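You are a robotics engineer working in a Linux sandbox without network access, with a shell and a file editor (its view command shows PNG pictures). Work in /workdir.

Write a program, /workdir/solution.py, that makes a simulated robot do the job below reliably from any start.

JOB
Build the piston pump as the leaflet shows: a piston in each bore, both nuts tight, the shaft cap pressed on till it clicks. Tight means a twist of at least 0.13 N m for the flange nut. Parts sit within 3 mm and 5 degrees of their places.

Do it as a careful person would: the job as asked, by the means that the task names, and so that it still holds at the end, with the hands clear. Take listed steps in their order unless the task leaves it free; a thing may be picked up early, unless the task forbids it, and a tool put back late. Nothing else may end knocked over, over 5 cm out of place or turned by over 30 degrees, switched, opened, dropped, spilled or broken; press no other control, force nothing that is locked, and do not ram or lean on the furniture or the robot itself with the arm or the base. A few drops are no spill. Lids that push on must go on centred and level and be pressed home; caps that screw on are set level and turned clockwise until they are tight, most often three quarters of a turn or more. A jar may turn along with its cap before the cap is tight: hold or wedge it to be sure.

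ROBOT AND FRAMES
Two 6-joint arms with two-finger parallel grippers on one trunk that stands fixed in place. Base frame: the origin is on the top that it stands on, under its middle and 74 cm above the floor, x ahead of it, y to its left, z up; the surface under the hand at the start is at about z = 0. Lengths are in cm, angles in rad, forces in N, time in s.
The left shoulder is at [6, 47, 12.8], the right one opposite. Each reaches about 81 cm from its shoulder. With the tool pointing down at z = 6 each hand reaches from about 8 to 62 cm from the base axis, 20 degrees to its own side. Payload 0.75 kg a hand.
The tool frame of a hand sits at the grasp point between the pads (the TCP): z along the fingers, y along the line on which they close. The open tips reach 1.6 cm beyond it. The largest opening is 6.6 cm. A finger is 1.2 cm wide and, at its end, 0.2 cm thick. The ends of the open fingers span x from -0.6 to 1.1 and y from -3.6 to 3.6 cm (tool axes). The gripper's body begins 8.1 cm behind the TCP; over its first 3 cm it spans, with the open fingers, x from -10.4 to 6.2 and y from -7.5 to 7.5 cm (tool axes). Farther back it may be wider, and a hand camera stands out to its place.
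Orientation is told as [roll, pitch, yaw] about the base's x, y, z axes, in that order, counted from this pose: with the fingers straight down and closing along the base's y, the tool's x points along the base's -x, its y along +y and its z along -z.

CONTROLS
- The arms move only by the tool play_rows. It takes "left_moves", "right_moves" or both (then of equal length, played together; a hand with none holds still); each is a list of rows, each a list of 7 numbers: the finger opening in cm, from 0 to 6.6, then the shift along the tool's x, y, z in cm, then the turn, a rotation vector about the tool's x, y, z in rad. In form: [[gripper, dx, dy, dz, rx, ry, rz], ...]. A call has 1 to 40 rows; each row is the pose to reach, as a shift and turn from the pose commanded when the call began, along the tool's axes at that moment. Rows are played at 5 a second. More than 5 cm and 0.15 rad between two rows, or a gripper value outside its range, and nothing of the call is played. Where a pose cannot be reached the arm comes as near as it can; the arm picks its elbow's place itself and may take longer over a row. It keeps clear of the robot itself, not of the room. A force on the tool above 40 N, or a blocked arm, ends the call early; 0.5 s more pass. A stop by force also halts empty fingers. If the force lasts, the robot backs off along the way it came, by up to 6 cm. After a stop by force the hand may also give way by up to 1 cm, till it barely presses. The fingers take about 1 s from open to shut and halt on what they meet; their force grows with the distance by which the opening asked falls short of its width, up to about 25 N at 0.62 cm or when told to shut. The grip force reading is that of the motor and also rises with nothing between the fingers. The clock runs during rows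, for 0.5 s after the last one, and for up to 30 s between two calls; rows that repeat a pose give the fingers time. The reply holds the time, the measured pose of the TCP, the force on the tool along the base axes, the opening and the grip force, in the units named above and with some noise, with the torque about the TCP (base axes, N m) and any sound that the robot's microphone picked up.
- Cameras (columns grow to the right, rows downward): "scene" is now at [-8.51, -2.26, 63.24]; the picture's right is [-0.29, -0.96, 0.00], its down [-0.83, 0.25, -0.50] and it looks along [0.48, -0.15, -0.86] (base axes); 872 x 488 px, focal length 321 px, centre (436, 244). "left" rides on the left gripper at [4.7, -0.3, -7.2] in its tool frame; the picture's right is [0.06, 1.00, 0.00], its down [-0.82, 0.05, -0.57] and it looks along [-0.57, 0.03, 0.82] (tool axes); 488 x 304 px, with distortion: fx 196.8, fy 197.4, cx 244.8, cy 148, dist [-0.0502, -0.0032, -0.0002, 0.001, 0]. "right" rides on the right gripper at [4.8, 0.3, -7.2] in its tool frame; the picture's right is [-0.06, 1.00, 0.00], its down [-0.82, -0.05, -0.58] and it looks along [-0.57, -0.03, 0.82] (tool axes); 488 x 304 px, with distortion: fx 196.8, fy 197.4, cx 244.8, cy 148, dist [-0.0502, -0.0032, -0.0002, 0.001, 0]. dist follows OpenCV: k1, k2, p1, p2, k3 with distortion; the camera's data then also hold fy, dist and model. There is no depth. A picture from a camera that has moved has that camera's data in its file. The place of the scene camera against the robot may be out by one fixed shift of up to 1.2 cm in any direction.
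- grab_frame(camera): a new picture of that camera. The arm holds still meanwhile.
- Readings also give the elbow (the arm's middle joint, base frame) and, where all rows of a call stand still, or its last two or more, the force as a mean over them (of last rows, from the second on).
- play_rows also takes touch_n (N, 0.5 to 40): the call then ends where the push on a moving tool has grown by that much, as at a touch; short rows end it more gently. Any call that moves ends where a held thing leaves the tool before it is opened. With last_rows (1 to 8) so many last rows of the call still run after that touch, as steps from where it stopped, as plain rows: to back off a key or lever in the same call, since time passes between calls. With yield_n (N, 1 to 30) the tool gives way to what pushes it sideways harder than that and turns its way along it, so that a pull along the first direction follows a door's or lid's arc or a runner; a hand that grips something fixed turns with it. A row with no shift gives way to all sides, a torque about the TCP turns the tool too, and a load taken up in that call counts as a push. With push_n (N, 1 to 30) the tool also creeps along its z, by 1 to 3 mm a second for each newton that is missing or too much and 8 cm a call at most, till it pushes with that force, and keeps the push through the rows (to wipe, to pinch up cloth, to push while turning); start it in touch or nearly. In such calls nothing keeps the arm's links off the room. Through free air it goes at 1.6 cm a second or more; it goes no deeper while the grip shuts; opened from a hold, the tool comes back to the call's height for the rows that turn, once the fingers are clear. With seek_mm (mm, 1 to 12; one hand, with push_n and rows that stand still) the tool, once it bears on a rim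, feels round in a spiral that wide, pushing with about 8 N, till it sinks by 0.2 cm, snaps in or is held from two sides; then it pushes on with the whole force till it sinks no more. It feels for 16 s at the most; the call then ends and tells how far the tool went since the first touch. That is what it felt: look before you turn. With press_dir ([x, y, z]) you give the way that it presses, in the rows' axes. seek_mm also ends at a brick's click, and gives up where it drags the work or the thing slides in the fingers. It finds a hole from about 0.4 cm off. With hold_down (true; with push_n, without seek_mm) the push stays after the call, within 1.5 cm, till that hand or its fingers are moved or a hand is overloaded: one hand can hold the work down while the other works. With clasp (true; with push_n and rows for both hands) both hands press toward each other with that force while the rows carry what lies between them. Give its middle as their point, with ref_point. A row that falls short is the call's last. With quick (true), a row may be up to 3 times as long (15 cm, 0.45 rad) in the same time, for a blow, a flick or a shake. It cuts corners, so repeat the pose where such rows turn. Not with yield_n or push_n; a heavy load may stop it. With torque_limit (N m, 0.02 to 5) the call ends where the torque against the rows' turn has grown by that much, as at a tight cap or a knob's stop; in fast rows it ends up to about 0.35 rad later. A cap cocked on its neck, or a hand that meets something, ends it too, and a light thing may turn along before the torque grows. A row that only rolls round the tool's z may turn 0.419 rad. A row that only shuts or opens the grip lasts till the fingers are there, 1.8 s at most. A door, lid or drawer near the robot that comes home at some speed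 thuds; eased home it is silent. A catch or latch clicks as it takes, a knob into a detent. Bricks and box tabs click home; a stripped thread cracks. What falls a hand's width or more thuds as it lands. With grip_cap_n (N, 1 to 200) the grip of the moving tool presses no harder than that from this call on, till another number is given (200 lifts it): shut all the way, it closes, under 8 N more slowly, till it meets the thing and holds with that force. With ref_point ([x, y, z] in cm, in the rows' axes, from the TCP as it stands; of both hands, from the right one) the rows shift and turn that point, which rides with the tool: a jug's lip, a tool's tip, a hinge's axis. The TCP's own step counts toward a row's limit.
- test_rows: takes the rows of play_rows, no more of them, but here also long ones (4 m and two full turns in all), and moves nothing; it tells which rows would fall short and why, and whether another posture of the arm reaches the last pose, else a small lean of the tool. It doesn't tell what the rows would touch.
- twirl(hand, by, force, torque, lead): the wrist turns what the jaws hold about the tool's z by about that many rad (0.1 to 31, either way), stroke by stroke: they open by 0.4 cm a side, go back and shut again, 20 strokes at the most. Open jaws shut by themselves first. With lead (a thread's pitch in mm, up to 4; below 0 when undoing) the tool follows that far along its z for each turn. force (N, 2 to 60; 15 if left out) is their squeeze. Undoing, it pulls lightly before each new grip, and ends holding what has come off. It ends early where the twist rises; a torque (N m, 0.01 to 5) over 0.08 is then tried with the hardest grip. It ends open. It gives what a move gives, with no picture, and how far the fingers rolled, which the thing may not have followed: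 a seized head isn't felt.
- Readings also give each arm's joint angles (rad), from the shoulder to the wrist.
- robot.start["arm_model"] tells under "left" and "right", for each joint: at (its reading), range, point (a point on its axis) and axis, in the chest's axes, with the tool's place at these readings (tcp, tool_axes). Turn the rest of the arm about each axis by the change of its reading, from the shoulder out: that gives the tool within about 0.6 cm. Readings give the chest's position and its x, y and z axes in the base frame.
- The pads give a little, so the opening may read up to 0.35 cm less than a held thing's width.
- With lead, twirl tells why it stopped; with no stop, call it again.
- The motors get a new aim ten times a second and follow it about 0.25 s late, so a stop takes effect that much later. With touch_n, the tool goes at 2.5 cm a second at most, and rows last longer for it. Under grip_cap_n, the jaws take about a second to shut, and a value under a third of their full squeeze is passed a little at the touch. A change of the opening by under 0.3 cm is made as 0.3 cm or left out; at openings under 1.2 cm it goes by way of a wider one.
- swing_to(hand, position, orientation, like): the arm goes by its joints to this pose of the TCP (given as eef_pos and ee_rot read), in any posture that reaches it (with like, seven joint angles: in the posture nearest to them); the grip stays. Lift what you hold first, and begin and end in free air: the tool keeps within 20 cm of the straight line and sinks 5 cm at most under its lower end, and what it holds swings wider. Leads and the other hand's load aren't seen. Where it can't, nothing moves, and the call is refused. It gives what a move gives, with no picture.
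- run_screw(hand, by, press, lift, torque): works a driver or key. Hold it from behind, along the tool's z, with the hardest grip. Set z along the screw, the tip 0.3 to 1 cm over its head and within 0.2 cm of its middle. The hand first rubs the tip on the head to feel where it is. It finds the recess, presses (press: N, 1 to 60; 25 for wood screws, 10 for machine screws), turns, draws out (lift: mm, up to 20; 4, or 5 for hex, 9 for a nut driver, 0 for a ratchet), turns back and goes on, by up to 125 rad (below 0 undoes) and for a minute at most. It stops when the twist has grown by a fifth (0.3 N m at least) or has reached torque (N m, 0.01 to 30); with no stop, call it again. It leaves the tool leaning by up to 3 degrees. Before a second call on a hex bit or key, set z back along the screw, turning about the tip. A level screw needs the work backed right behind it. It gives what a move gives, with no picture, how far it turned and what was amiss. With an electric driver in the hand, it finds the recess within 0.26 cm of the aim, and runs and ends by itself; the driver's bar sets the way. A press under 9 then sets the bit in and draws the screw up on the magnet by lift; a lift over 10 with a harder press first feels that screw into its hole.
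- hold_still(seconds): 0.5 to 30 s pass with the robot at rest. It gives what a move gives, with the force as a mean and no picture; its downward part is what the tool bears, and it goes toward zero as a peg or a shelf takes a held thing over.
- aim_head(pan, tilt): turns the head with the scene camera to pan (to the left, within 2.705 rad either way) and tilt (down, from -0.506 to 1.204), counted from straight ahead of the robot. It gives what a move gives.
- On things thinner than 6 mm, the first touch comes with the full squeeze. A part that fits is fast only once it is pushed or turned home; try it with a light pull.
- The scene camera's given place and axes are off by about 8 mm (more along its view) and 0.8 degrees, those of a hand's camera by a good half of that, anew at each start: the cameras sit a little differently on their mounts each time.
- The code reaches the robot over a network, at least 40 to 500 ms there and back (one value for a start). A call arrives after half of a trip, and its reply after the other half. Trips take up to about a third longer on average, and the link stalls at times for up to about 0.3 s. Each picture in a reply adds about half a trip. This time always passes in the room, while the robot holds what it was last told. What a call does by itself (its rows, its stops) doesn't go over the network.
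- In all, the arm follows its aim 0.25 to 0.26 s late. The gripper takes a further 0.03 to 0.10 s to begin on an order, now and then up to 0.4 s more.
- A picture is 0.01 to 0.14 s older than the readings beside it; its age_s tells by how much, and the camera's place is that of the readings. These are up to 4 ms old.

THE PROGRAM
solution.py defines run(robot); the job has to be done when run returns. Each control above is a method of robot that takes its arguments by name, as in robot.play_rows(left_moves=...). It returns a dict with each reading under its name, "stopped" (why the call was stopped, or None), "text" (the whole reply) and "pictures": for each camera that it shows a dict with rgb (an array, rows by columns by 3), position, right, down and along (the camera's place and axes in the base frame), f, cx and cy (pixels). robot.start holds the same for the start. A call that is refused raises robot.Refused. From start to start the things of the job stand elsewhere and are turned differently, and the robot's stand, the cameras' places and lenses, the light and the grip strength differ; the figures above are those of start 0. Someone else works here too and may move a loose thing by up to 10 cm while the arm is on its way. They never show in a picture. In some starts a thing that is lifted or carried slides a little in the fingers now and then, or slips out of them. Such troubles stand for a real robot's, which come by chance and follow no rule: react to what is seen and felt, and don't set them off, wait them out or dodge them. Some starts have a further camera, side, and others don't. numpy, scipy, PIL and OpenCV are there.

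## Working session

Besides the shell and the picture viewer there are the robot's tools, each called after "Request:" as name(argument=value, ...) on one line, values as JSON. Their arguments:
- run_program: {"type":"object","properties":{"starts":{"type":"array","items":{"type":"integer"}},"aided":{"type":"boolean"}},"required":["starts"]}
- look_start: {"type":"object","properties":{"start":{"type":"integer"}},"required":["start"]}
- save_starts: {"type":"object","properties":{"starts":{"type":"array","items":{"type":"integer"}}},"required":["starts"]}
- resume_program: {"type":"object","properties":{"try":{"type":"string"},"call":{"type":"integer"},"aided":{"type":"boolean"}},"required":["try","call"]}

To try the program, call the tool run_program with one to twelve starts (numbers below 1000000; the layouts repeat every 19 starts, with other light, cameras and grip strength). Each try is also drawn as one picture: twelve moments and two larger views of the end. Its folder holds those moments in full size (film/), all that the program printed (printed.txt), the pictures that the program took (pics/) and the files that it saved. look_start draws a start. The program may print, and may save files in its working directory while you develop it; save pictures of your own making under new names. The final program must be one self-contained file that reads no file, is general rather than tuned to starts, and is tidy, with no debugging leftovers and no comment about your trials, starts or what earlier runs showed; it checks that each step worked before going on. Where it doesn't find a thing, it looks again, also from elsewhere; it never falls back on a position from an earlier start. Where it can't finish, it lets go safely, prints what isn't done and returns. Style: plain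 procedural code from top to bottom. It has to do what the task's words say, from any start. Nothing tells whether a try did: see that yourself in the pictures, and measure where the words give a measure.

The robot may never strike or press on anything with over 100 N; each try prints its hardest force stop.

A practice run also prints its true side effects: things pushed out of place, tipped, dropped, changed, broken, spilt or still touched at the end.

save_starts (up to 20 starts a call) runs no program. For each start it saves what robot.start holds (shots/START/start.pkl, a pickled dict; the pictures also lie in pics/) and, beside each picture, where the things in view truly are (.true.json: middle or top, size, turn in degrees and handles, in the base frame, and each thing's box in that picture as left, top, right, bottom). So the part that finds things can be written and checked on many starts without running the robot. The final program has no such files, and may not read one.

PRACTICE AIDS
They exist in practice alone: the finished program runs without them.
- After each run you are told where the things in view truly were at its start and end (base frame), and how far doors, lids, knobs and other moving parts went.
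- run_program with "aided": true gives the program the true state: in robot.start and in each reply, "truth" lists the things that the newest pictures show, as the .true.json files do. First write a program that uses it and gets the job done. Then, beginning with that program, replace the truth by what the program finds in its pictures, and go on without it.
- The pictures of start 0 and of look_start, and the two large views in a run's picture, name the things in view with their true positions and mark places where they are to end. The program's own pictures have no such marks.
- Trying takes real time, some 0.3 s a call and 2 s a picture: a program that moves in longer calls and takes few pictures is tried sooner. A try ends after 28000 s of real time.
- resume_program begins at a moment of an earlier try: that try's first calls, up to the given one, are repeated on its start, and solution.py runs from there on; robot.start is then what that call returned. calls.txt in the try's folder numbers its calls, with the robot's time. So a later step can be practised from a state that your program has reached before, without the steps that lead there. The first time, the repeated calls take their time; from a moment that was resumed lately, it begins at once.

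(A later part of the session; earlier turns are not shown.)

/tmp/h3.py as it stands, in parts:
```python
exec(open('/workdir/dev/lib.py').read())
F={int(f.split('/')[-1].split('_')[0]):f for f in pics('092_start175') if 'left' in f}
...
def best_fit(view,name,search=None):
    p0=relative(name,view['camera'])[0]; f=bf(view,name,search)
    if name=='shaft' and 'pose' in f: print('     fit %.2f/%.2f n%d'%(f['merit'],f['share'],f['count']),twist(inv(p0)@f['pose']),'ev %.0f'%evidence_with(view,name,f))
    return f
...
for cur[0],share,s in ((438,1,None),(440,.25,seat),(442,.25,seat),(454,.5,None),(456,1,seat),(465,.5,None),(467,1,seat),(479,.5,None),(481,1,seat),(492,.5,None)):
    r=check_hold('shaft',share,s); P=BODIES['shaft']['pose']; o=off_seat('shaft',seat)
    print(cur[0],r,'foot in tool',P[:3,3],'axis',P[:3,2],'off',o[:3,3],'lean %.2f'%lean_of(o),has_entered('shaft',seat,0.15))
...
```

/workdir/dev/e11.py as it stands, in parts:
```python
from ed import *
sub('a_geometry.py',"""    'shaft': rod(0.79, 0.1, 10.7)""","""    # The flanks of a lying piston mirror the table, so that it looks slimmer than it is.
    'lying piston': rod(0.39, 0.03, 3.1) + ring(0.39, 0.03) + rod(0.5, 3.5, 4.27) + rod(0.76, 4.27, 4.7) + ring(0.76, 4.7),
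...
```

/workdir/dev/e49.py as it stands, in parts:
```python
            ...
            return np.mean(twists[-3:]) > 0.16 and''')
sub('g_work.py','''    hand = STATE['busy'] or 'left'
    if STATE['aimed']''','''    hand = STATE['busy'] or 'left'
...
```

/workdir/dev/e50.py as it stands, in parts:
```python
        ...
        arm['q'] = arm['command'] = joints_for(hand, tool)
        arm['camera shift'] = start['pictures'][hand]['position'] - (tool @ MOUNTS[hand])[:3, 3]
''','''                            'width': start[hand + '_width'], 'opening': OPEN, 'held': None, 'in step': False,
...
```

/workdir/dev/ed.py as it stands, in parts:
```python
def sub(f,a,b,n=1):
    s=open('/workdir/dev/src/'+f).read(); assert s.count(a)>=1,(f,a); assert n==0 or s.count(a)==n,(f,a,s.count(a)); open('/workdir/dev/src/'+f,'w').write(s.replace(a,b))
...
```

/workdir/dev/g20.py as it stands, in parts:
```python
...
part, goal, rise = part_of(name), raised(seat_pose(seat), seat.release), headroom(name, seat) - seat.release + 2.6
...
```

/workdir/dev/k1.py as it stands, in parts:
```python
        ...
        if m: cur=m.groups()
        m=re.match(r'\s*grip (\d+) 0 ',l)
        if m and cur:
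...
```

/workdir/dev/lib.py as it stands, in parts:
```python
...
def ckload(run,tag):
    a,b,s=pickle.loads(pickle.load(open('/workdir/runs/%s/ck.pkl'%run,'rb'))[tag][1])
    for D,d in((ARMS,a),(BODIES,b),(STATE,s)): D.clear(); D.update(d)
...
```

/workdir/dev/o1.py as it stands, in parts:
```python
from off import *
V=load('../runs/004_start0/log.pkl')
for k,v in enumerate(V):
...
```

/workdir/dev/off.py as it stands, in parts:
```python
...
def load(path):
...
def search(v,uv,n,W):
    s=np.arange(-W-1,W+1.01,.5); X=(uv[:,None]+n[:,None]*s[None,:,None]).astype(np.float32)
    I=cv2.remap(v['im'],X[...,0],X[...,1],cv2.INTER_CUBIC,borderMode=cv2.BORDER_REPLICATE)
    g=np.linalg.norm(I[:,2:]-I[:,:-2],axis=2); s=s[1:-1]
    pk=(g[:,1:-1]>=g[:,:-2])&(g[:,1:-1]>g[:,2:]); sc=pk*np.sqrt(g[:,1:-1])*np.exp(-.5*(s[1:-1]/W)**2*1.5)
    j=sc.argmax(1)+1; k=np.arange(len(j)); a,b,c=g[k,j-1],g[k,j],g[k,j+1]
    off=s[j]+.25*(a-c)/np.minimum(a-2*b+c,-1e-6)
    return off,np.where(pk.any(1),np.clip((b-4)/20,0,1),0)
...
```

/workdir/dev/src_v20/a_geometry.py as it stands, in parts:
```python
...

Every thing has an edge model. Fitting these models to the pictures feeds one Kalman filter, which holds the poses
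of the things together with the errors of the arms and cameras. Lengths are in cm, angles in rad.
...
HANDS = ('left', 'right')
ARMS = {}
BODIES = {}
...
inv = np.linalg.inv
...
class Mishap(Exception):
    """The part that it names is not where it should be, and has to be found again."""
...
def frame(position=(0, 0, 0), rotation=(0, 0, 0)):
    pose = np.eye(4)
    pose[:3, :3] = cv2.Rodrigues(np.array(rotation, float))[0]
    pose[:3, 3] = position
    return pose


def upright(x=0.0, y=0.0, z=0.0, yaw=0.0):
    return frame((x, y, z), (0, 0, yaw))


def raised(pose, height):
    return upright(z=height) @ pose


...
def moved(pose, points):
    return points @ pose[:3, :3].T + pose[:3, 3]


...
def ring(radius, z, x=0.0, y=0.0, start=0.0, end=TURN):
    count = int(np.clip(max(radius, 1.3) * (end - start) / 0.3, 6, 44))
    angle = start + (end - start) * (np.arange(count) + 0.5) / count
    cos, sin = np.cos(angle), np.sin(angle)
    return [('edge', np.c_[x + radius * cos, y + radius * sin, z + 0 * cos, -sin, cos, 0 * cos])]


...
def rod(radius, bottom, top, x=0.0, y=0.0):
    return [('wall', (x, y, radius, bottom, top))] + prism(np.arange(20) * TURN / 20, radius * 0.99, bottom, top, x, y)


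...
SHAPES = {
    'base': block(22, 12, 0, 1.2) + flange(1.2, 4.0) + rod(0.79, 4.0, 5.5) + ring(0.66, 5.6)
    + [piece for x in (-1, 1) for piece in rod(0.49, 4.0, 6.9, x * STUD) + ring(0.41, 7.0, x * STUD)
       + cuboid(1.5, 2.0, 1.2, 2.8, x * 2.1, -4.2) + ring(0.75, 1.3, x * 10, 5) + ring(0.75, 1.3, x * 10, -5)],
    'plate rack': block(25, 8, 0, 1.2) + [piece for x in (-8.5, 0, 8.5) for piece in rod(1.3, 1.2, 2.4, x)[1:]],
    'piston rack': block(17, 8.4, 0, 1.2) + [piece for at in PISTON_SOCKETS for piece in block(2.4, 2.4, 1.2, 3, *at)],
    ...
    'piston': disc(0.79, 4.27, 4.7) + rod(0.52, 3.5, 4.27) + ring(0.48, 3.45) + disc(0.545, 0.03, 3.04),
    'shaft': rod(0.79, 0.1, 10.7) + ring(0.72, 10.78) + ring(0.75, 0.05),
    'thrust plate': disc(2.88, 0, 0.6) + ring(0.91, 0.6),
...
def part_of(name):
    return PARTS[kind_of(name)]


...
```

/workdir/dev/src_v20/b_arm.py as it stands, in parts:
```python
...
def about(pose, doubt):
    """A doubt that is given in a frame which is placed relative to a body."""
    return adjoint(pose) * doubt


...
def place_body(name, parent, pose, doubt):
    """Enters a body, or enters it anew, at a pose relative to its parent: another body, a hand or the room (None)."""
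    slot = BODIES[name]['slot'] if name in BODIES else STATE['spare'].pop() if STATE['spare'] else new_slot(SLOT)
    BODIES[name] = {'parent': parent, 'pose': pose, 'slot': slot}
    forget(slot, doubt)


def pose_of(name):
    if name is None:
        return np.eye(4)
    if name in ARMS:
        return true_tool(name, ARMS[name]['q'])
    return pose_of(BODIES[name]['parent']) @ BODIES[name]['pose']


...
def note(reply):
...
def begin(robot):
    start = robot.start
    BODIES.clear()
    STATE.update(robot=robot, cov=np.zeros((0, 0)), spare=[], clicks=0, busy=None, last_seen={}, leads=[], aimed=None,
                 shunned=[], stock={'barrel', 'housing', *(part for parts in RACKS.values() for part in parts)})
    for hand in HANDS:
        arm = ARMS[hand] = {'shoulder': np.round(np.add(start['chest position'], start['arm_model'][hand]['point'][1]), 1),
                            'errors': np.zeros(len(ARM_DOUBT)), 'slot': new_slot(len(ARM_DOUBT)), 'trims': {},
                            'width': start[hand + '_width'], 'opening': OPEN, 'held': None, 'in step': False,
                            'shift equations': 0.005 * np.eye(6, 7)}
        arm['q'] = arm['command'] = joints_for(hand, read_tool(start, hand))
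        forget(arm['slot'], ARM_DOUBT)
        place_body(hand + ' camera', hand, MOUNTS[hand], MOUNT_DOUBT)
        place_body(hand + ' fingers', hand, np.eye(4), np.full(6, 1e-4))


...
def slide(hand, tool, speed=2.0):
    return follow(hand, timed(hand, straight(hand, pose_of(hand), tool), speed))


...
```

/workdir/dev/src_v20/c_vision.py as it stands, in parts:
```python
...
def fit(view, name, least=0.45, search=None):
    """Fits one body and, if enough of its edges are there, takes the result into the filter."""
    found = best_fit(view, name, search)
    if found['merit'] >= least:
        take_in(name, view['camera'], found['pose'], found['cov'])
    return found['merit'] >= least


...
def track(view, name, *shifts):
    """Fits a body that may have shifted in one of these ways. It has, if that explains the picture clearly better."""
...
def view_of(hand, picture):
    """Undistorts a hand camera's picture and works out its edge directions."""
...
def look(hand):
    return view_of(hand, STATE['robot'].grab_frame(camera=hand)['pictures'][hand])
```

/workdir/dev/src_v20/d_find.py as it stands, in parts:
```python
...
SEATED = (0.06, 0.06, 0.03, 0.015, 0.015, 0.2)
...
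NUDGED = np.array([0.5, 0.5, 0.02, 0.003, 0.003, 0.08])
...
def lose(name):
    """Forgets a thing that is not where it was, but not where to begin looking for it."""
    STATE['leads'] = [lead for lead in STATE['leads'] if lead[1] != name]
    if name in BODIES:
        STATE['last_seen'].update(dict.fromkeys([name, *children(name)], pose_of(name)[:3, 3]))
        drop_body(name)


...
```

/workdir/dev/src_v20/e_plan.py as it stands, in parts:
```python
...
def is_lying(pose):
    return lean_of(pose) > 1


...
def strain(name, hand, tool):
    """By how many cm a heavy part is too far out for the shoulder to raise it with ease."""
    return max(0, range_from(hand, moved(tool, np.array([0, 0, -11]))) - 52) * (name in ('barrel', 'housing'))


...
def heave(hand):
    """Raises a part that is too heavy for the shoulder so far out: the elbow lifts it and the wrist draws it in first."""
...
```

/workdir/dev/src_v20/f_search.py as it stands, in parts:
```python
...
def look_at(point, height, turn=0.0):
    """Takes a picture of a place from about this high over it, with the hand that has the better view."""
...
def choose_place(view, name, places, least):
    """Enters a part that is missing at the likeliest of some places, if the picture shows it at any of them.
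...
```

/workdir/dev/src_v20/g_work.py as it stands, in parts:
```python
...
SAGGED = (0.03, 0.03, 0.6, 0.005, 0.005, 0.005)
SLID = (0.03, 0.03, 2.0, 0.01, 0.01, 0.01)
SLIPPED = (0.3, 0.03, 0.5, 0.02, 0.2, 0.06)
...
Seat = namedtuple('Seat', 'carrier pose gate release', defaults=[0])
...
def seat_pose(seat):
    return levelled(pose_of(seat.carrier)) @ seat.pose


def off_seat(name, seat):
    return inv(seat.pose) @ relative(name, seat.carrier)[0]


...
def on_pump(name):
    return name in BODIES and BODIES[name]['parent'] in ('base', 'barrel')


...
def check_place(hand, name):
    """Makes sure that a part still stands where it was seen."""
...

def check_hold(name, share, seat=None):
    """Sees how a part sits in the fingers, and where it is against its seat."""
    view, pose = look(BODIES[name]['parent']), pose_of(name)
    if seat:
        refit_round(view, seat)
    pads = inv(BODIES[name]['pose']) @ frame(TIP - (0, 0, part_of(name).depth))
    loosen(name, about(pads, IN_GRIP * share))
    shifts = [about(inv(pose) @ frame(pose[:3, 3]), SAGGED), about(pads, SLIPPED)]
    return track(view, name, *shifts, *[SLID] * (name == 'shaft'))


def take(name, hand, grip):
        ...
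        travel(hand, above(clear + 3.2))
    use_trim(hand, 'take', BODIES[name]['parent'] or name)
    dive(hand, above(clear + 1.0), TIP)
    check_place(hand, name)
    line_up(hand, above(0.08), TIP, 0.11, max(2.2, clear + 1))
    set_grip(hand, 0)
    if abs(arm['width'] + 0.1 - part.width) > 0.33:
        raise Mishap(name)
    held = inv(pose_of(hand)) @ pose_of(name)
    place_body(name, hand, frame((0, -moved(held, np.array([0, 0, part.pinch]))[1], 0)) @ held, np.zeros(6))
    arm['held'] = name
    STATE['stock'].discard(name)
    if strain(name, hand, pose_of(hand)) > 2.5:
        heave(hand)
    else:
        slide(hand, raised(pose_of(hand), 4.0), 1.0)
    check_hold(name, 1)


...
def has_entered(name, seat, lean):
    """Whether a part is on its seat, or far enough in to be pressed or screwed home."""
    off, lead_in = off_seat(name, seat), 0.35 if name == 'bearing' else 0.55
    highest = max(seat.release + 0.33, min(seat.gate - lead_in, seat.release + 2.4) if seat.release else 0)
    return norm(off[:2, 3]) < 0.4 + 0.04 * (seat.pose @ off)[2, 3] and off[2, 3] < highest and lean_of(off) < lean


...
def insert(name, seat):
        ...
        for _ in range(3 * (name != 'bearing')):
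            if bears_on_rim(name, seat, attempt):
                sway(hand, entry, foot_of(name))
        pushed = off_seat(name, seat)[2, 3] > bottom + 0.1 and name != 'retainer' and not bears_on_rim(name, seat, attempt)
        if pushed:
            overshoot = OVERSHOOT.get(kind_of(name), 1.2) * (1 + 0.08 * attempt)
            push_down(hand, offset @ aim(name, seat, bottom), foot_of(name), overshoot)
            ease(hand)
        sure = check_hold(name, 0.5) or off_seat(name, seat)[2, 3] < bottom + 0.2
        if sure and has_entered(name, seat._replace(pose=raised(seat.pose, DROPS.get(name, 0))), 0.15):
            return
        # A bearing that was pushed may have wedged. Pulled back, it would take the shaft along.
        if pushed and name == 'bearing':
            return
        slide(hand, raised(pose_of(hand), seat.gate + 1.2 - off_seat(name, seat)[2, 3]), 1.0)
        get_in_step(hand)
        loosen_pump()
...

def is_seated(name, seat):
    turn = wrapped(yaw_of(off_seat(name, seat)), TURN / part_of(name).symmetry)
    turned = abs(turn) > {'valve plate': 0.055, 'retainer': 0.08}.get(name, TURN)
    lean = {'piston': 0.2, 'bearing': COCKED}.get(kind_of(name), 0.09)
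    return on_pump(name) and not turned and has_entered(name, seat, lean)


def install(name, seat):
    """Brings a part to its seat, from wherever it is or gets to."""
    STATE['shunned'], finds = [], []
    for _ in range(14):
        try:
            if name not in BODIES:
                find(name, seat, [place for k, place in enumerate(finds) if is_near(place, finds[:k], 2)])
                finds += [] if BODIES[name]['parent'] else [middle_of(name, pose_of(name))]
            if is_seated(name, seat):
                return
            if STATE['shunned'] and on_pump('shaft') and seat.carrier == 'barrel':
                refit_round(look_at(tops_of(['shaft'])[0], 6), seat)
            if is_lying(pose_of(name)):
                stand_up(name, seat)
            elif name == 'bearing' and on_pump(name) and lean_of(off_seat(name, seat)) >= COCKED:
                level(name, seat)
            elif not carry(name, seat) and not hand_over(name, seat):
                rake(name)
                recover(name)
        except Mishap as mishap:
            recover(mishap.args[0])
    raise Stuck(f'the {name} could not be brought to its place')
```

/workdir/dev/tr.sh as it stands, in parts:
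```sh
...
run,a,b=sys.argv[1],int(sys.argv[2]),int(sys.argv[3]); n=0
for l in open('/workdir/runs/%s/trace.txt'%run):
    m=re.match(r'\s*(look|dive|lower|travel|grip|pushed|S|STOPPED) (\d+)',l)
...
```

View /tmp/a.png

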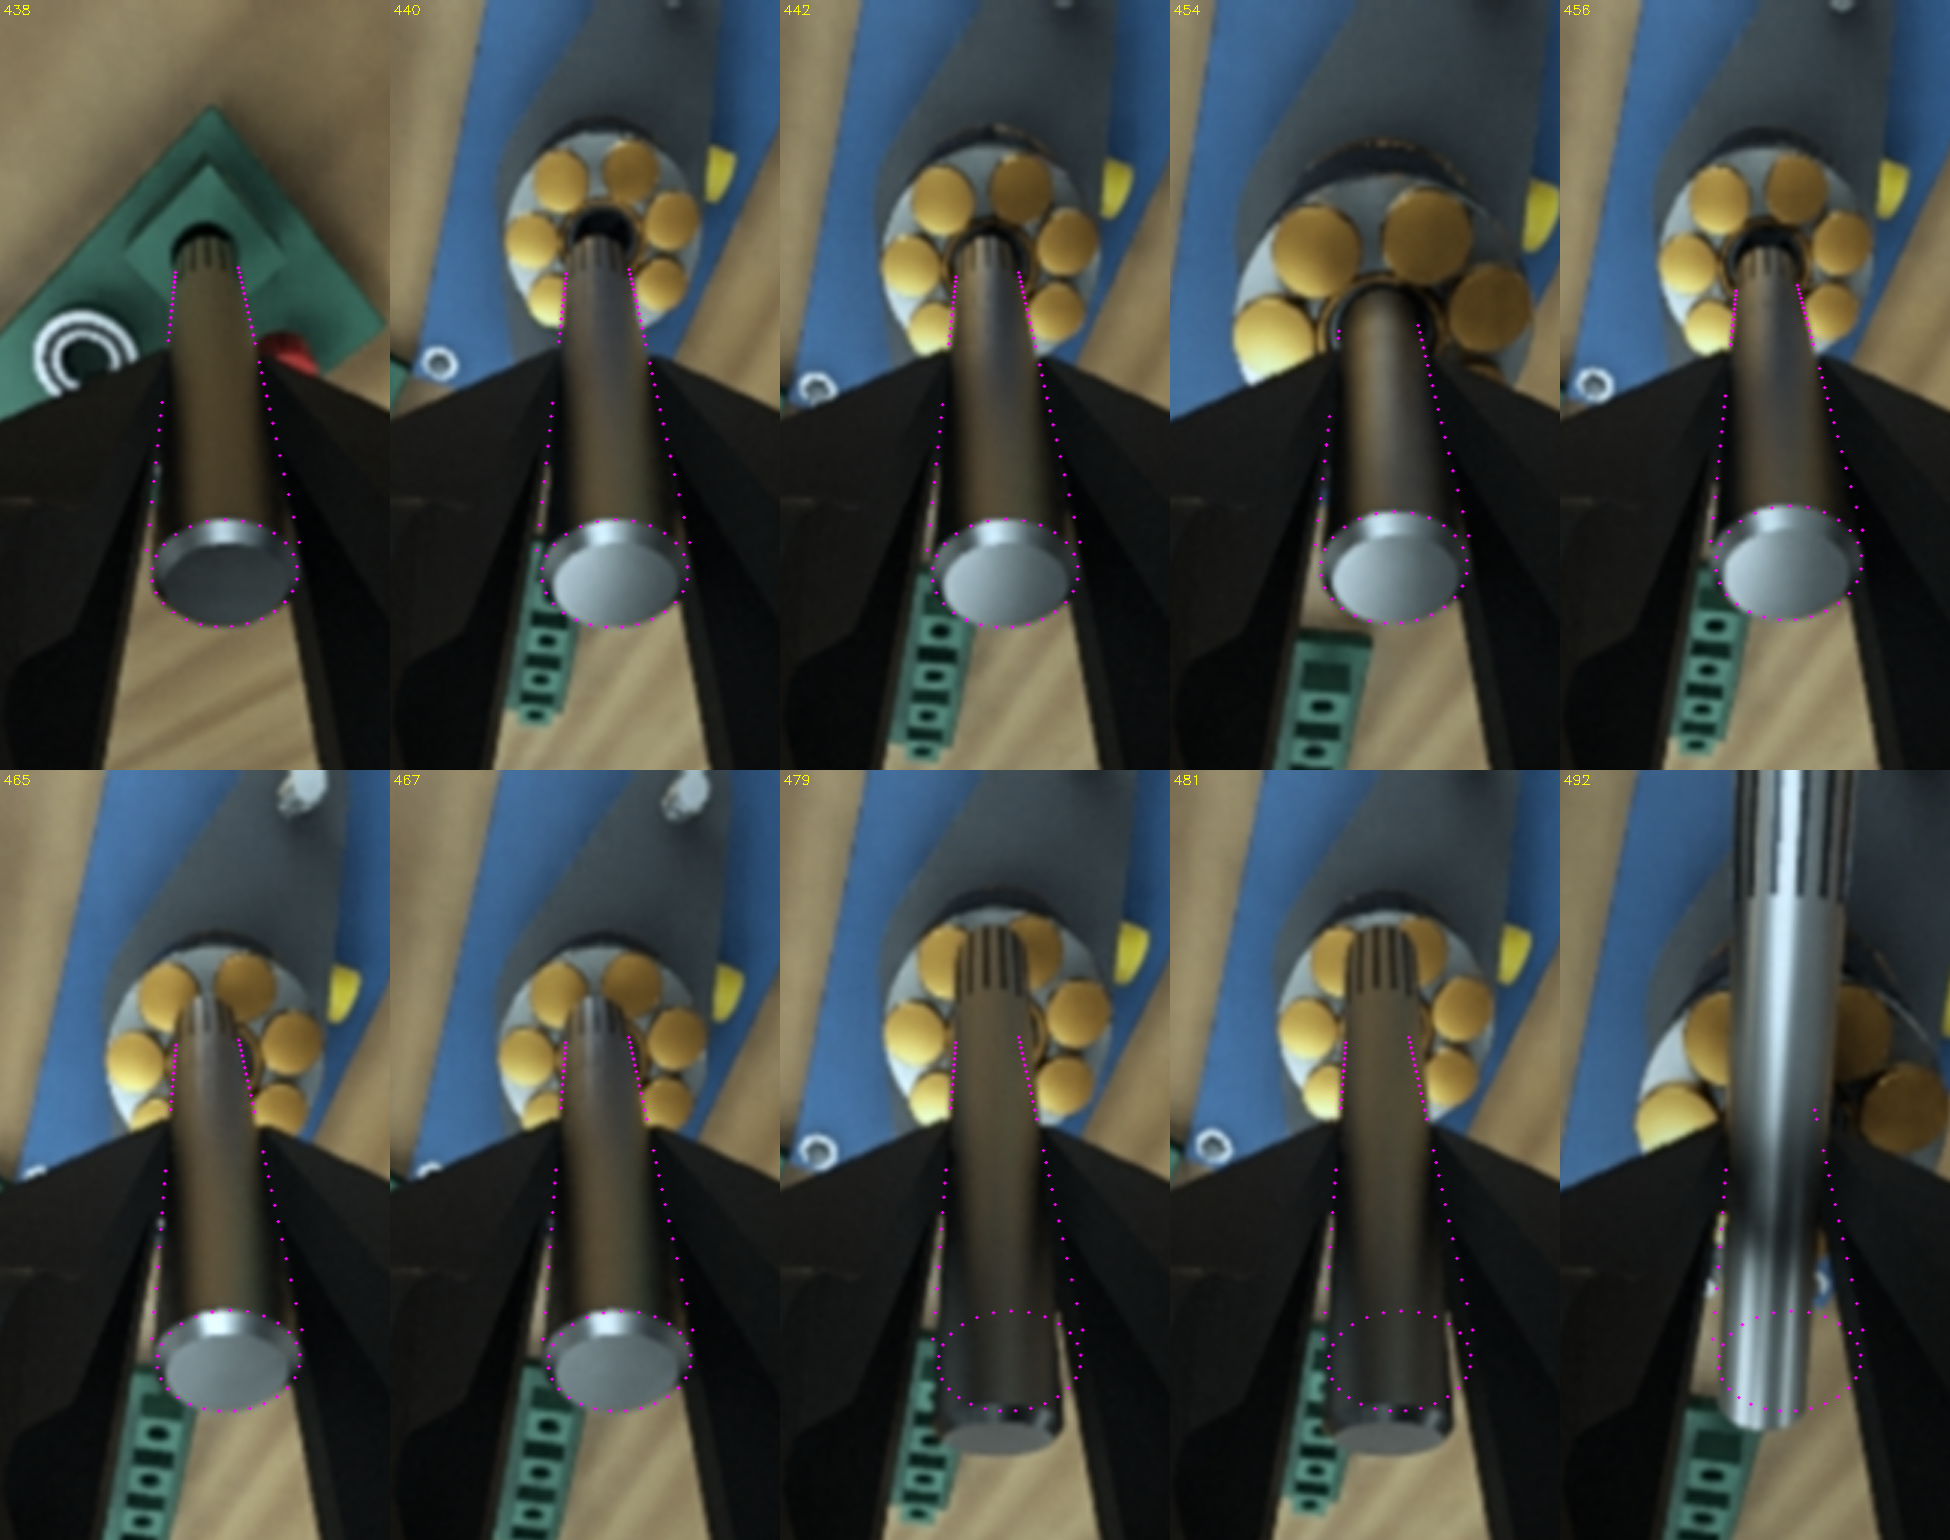

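```bash
cd /workdir/dev; cat > e52.py <<'E'
from ed import *
sub('a_geometry.py',"ring(0.72, 10.78) + ring(0.75, 0.05)","ring(0.72, 10.78) + ring(0.79, 0.1)")
sub('g_work.py','''def check_hold(name, share, seat=None):
    """Sees how a part sits in the fingers, and where it is against its seat."""''','''def check_hold(name, share, seat=None, guided=False):
    """Sees how a part sits in the fingers, and where it is against its seat. One that a bore guides cannot have swung."""''')
sub('g_work.py','''    shifts = [about(inv(pose) @ frame(pose[:3, 3]), SAGGED), about(pads, SLIPPED)]
    return track(view, name, *shifts, *[SLID] * (name == 'shaft'))''','''    shifts = [about(inv(pose) @ frame(pose[:3, 3]), SAGGED)] + [about(pads, SLIPPED)] * (not guided)
    return track(view, name, *shifts, *[SLID] * (name == 'shaft'))''')
sub('g_work.py','''        sure = check_hold(name, 0.5) or off_seat''','''        guided = name == 'shaft' and off_seat(name, seat)[2, 3] < seat.gate - 1.5
        sure = check_hold(name, 0.5, None, guided) or off_seat''')
sub('g_work.py','''    held = inv(pose_of(hand)) @ pose_of(name)
''','''    held, over_shaft = inv(pose_of(hand)) @ pose_of(name), name == 'housing' and on_pump(name)
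''')
sub('g_work.py','''    if strain(name, hand, pose_of(hand)) > 2.5:
        heave(hand)
    else:
        slide(hand, raised(pose_of(hand), 4.0), 1.0)''','''    if strain(name, hand, pose_of(hand)) > 2.5 and not over_shaft:
        heave(hand)
    else:
        slide(hand, raised(pose_of(hand), 13.5 if over_shaft else 4.0), 1.0)''')
sub('g_work.py','''def is_seated(name, seat):''','''def check_ears():
    """Close up, the housing's ears are out of the picture, and the rest of it fits however it is turned. So every turn
    is tried on a picture from farther off."""
    body, view = BODIES['housing'], look_at(pose_of('housing')[:3, 3], 20)
    fit(view, 'base', 0.5)
    doubt = SEATED if body['parent'] else NUDGED
    places = [(1, place_body, body['parent'], body['pose'] @ upright(yaw=turn), doubt) for turn in np.arange(16) * np.pi / 16]
    lose('housing')
    if not choose_place(view, 'housing', places, 0.4):
        raise Mishap('housing')


def is_seated(name, seat):''')
sub('g_work.py',"{'valve plate': 0.055, 'retainer': 0.08}","{'valve plate': 0.055, 'retainer': 0.08, 'housing': 0.25}")
sub('g_work.py','''            if is_seated(name, seat):
                return
''','''            if name == 'housing' and not is_lying(pose_of(name)):
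                check_ears()
            if is_seated(name, seat):
                return
''')
E
PYTHONPATH=. python3 e52.py && python3 und.py; sed -i "s/r=check_hold('shaft',share,s);/r=check_hold('shaft',share,s,cur[0] in (454,492));/" /tmp/h3.py; python3 /tmp/h3.py 3.4
cat > /tmp/h4.py <<'E'
exec(open('/workdir/dev/lib.py').read())
import os,re
NEW=SHAPES['shaft']; OLD=rod(0.79,0.1,10.7)+ring(0.72,10.78)+ring(0.75,0.05)
seat=Seat('barrel',upright(z=1.0),4.4,0.1); part=part_of('shaft'); cur=[0]
runs=[r for r in sorted(glob.glob('/workdir/runs/084_*')+glob.glob('/workdir/runs/091_*')+glob.glob('/workdir/runs/087_*'))][int(sys.argv[1])::2]
for r in runs:
    run=r.split('/')[-1]; tr=open(r+'/trace.txt').read()
    if 'STEP 11' not in tr: continue
    seg=tr[tr.index('STEP 10'):tr.index('STEP 11')]
    if '!!' in seg or seg.count('TAKE')>1: print(run,'skipped'); continue
    looks=[(int(a),h) for a,h in re.findall(r'  look (\d+) (\w+)',seg)]; hand=looks[0][1]; grip=int(re.search(r'grip (\d+) 0 ',seg)[1])
    L=pickle.load(open(r+'/log.pkl','rb')); n0=pickle.load(open(r+'/ck.pkl','rb'))['s9'][0]
    def look(h): return view_of(h,L[cur[0]][2]['pictures'][h])
    for tag,shape in(('old',OLD),('new',NEW)):
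        SHAPES['shaft']=shape; ckload(run,'s9'); out=[]
        for h in HANDS:
            if 'shift equations' not in ARMS[h]: ARMS[h]['shift equations']=1e4*np.c_[np.eye(6),[*ARMS[h]['camera shift'],0,0,0]]
        for k in range(n0+1,looks[5][0]+1):
            cur[0]=k
            if L[k][0]!='grab_frame':
                note(L[k][2])
                if k==grip:
                    held=inv(pose_of(hand))@pose_of('shaft'); place_body('shaft',hand,frame((0,-moved(held,np.array([0,0,part.pinch]))[1],0))@held,np.zeros(6))
                continue
            j=[a for a,_ in looks].index(k)
            if j<2: check_place(hand,'shaft'); continue
            def rel(): 
                T=pose_of(hand); return (T[:3,:3].T@(pose_of('shaft')[:3,3]-seat_pose(seat)[:3,3]*(1,1,0)-(0,0,pose_of('shaft')[2,3])))[:2].round(2)
            if j==5: out+=['| inserted, foot off (tool xy)',rel()]
            ok=check_hold('shaft',(1,.25,.25,.5)[j-2],seat if j in(3,4) else None,j==5 and tag=='new')
            if j>=4: out+=[ok,'%.2f'%best_fit(look(hand),'shaft')['merit']]
            if j==4: out+=['foot',BODIES['shaft']['pose'][:3,3].round(2)]
            if j==5: out+=['z %.2f'%off_seat('shaft',seat)[2,3],has_entered('shaft',seat,0.15)]
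        print(run,tag,*out,flush=True)
E
(python3 /tmp/h4.py 0 > /tmp/h4a.txt 2>&1 & python3 /tmp/h4.py 1 > /tmp/h4b.txt 2>&1; wait); cat /tmp/h4a.txt /tmp/h4b.txt
```

```text
unused ['fit_pistons', 'run']
long []
['base', 'plate rack', 'shaft rack', 'barrel', 'housing'] [15.483 -0.705  0.   ] 88.5546494199792
     fit 0.46/0.92 n85 [ 0.253  0.205 -0.004  0.023 -0.042  0.002] ev 81
     fit 0.62/0.92 n85 [ 0.134  0.131  1.01  -0.006 -0.     0.   ] ev 94
     fit 0.61/0.92 n85 [ 0.304  0.338  0.555  0.059 -0.058  0.018] ev 92
     fit 0.64/0.92 n85 [ 0.138  0.133  1.021 -0.007  0.    -0.   ] ev 95
438 True foot in tool [0.476 0.022 7.5  ] axis [ 0.022 -0.009 -1.   ] off [21.659 20.217  0.045] lean 0.02 False
     fit 0.51/0.95 n87 [ 0.018 -0.002  0.019 -0.001 -0.001 -0.   ] ev 57
     fit 0.51/0.95 n87 [ 0.023 -0.001  0.032 -0.001  0.    -0.   ] ev 57
     fit 0.53/0.95 n87 [ 0.03  -0.005  0.027 -0.002 -0.001 -0.072] ev 59
     fit 0.51/0.95 n87 [ 0.023 -0.     0.033 -0.001  0.    -0.   ] ev 57
440 True foot in tool [0.489 0.035 7.482] axis [ 0.023 -0.01  -1.   ] off [-0.051  0.321  7.523] lean 0.01 False
     fit 0.49/0.95 n87 [-0.012 -0.019  0.009 -0.002  0.002 -0.   ] ev 44
     fit 0.49/0.95 n87 [-0.009 -0.019  0.019 -0.003  0.002 -0.   ] ev 44
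     fit 0.58/0.95 n87 [-0.111 -0.074 -0.577  0.046 -0.036 -0.017] ev 54
     fit 0.50/0.95 n87 [-0.084 -0.066 -0.527  0.043 -0.036  0.003] ev 53
442 True foot in tool [0.343 0.02  8.056] axis [-0.035 -0.001 -0.999] off [0.101 0.289 4.702] lean 0.04 False
     fit 0.66/0.52 n48 [-0.225 -0.05  -0.014 -0.009  0.026 -0.019] ev 31
     fit 0.67/0.52 n48 [-0.218 -0.021 -0.016 -0.006  0.026  0.001] ev 32
     fit 0.67/0.52 n48 [-0.212 -0.02  -0.008 -0.007  0.026 -0.011] ev 30
454 True foot in tool [ 0.145 -0.097  8.077] axis [-0.01   0.011 -1.   ] off [-0.221  0.067 -0.289] lean 0.02 True
     fit 0.64/0.91 n85 [ 0.07  -0.15   0.004 -0.019 -0.002 -0.091] ev 60
     fit 0.64/0.91 n85 [ 0.07  -0.151 -0.001 -0.019 -0.003 -0.077] ev 59
     fit 0.65/0.91 n85 [ 0.07  -0.151  0.003 -0.019 -0.003 -0.121] ev 61
     fit 0.64/0.91 n85 [ 0.07  -0.149  0.004 -0.019 -0.002 -0.084] ev 60
456 True foot in tool [0.09  0.059 8.076] axis [ 0.003 -0.004 -1.   ] off [0.062 0.036 4.992] lean 0.01 False
     fit 0.38/0.79 n73 [ 0.253  0.307  0.009  0.036 -0.033  0.003] ev 35
     fit 0.46/0.79 n73 [ 0.088  0.059  0.546 -0.019  0.01   0.014] ev 40
     fit 0.55/0.79 n73 [-0.021 -0.294  0.511 -0.049  0.017  0.058] ev 41
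     fit 0.47/0.79 n73 [ 0.109  0.123  0.568 -0.015  0.009  0.011] ev 40
465 True foot in tool [0.193 0.085 7.53 ] axis [ 0.023 -0.009 -1.   ] off [0.396 0.649 4.866] lean 0.04 False
     fit 0.45/0.91 n84 [ 0.059  0.058  0.028  0.003 -0.004  0.003] ev 66
     fit 0.47/0.91 n84 [ 0.264  0.455  0.064  0.037 -0.022  0.073] ev 67
     fit 0.43/0.91 n84 [ 0.092  0.137  0.048  0.009 -0.006 -0.003] ev 64
     fit 0.48/0.91 n84 [ 0.261  0.457  0.052  0.039 -0.022  0.07 ] ev 67
467 True foot in tool [0.277 0.091 7.504] axis [ 0.018 -0.01  -1.   ] off [0.518 0.674 5.623] lean 0.05 False
     fit 0.27/0.91 n84 [-0.067  0.076 -0.068  0.01   0.009 -0.011] ev 31
     fit 0.28/0.91 n84 [ 0.101  0.2    0.408  0.032 -0.037  0.009] ev 37
     fit 0.45/0.91 n84 [ 1.307  1.633  0.079  0.23  -0.182 -0.02 ] ev 54
     fit 0.30/0.91 n84 [-0.191 -0.344  2.538 -0.051  0.005  0.024] ev 33
479 True foot in tool [ 2.368 -0.004  7.463] axis [-0.272  0.002 -0.962] off [1.319 1.641 4.65 ] lean 0.25 False
     fit 0.50/0.97 n90 [-0.004 -0.006 -0.005  0.002 -0.001 -0.001] ev 68
     fit 0.49/0.97 n90 [-0.004 -0.006 -0.003  0.002 -0.002 -0.001] ev 68
     fit 0.64/0.97 n90 [ 0.079  0.099  0.237  0.057 -0.048  0.067] ev 77
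     fit 0.59/0.97 n90 [ 0.089  0.112  0.264  0.053 -0.044  0.032] ev 77
481 True foot in tool [ 2.425 -0.008  7.2  ] axis [-0.343  0.005 -0.939] off [1.46  1.75  5.858] lean 0.34 False
     fit 0.22/0.60 n56 [-0.022  0.037  0.029  0.009 -0.001  0.014] ev 4
     fit 0.25/0.60 n56 [-0.251 -0.174 -0.318 -0.02   0.031  0.017] ev 10
     fit 0.20/0.60 n56 [-0.063 -0.008  0.091 -0.006  0.013 -0.003] ev 3
492 False foot in tool [ 2.425 -0.008  7.2  ] axis [-0.343  0.005 -0.939] off [ 1.139  2.03  -0.07 ] lean 0.33 False
084_start140 old True 0.49 foot [ 0.57 -0.14  7.96] | inserted, foot off (tool xy) [-0.03 -0.03] True 0.42 z -0.02 True
084_start140 new True 0.58 foot [ 0.37 -0.16  8.06] | inserted, foot off (tool xy) [-0.23 -0.05] True 0.45 z -0.10 True
084_start142 old True 0.64 foot [0.02 0.01 7.71] | inserted, foot off (tool xy) [0.06 0.04] True 0.51 z 0.24 True
084_start142 new True 0.58 foot [0.24 0.04 8.02] | inserted, foot off (tool xy) [0.29 0.05] True 0.53 z -0.09 True
084_start144 old True 0.63 foot [0.35 0.   8.11] | inserted, foot off (tool xy) [-0.04 -0.01] True 0.63 z 0.03 True
084_start144 new True 0.65 foot [ 0.23 -0.02  8.11] | inserted, foot off (tool xy) [-0.16 -0.04] True 0.61 z 0.03 True
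084_start146 old True 0.64 foot [ 0.5  -0.    8.11] | inserted, foot off (tool xy) [0.04 0.01] True 0.69 z 0.13 True
084_start146 new True 0.61 foot [ 0.26 -0.04  8.24] | inserted, foot off (tool xy) [-0.19 -0.03] True 0.65 z 0.04 True
084_start148 old True 0.49 foot [ 0.22 -0.11  7.66] | inserted, foot off (tool xy) [-0.17  0.02] True 0.49 z 0.38 True
084_start148 new True 0.48 foot [ 0.42 -0.1   7.73] | inserted, foot off (tool xy) [0.03 0.03] True 0.49 z 0.38 True
084_start150 old True 0.56 foot [ 0.57 -0.12  8.1 ] | inserted, foot off (tool xy) [-0.31 -0.1 ] True 0.54 z 3.89 False
084_start150 new True 0.59 foot [ 0.42 -0.12  8.08] | inserted, foot off (tool xy) [-0.46 -0.1 ] True 0.53 z 3.89 False
087_start158 skipped
087_start196 skipped
087_start234 skipped
091_start111 old True 0.60 foot [ 0.07 -0.05  7.68] | inserted, foot off (tool xy) [-0.12 -0.06] True 0.66 z -0.11 False
091_start111 new True 0.62 foot [ 0.21 -0.02  8.1 ] | inserted, foot off (tool xy) [ 0.04 -0.03] True 0.60 z -0.13 True
091_start132 old True 0.62 foot [ 1.46 -0.06  7.94] | inserted, foot off (tool xy) [-0.06  0.01] True 0.55 z 0.03 True
091_start132 new True 0.62 foot [ 1.44 -0.06  7.93] | inserted, foot off (tool xy) [-0.07  0.01] True 0.55 z 0.03 True
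084_start141 old True 0.64 foot [ 2.39 -0.02  7.53] | inserted, foot off (tool xy) [-0.13  0.04] True 0.62 z 0.05 True
084_start141 new True 0.63 foot [ 2.37 -0.02  7.54] | inserted, foot off (tool xy) [-0.16  0.04] True 0.62 z 0.05 True
084_start145 old True 0.57 foot [ 0.4  -0.02  7.83] | inserted, foot off (tool xy) [-0.01 -0.  ] True 0.58 z 0.06 True
084_start145 new True 0.59 foot [ 0.28 -0.04  7.85] | inserted, foot off (tool xy) [-0.13 -0.02] True 0.56 z 0.06 True
084_start147 old True 0.57 foot [ 0.25 -0.07  7.72] | inserted, foot off (tool xy) [-0.12  0.06] True 0.55 z 0.36 True
084_start147 new True 0.52 foot [ 0.75 -0.02  8.03] | inserted, foot off (tool xy) [0.38 0.11] True 0.51 z 0.06 True
084_start149 old True 0.63 foot [ 0.37 -0.05  8.02] | inserted, foot off (tool xy) [-0.02  0.03] True 0.67 z 0.02 True
084_start149 new True 0.66 foot [ 0.25 -0.07  8.01] | inserted, foot off (tool xy) [-0.14  0.01] True 0.68 z 0.02 True
084_start151 old True 0.59 foot [ 1.43 -0.06  7.69] | inserted, foot off (tool xy) [-0.2  -0.01] True 0.59 z -0.05 True
084_start151 new True 0.59 foot [ 1.42 -0.06  7.65] | inserted, foot off (tool xy) [-0.2 -0. ] True 0.57 z 0.00 True
087_start177 skipped
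087_start215 skipped
087_start253 skipped
091_start117 old True 0.57 foot [ 0.56 -0.05  8.2 ] | inserted, foot off (tool xy) [-0.07 -0.01] True 0.51 z -0.06 True
091_start117 new True 0.54 foot [ 0.4  -0.05  7.65] | inserted, foot off (tool xy) [-0.2  -0.01] True 0.55 z 0.50 True
091_start158 skipped
```

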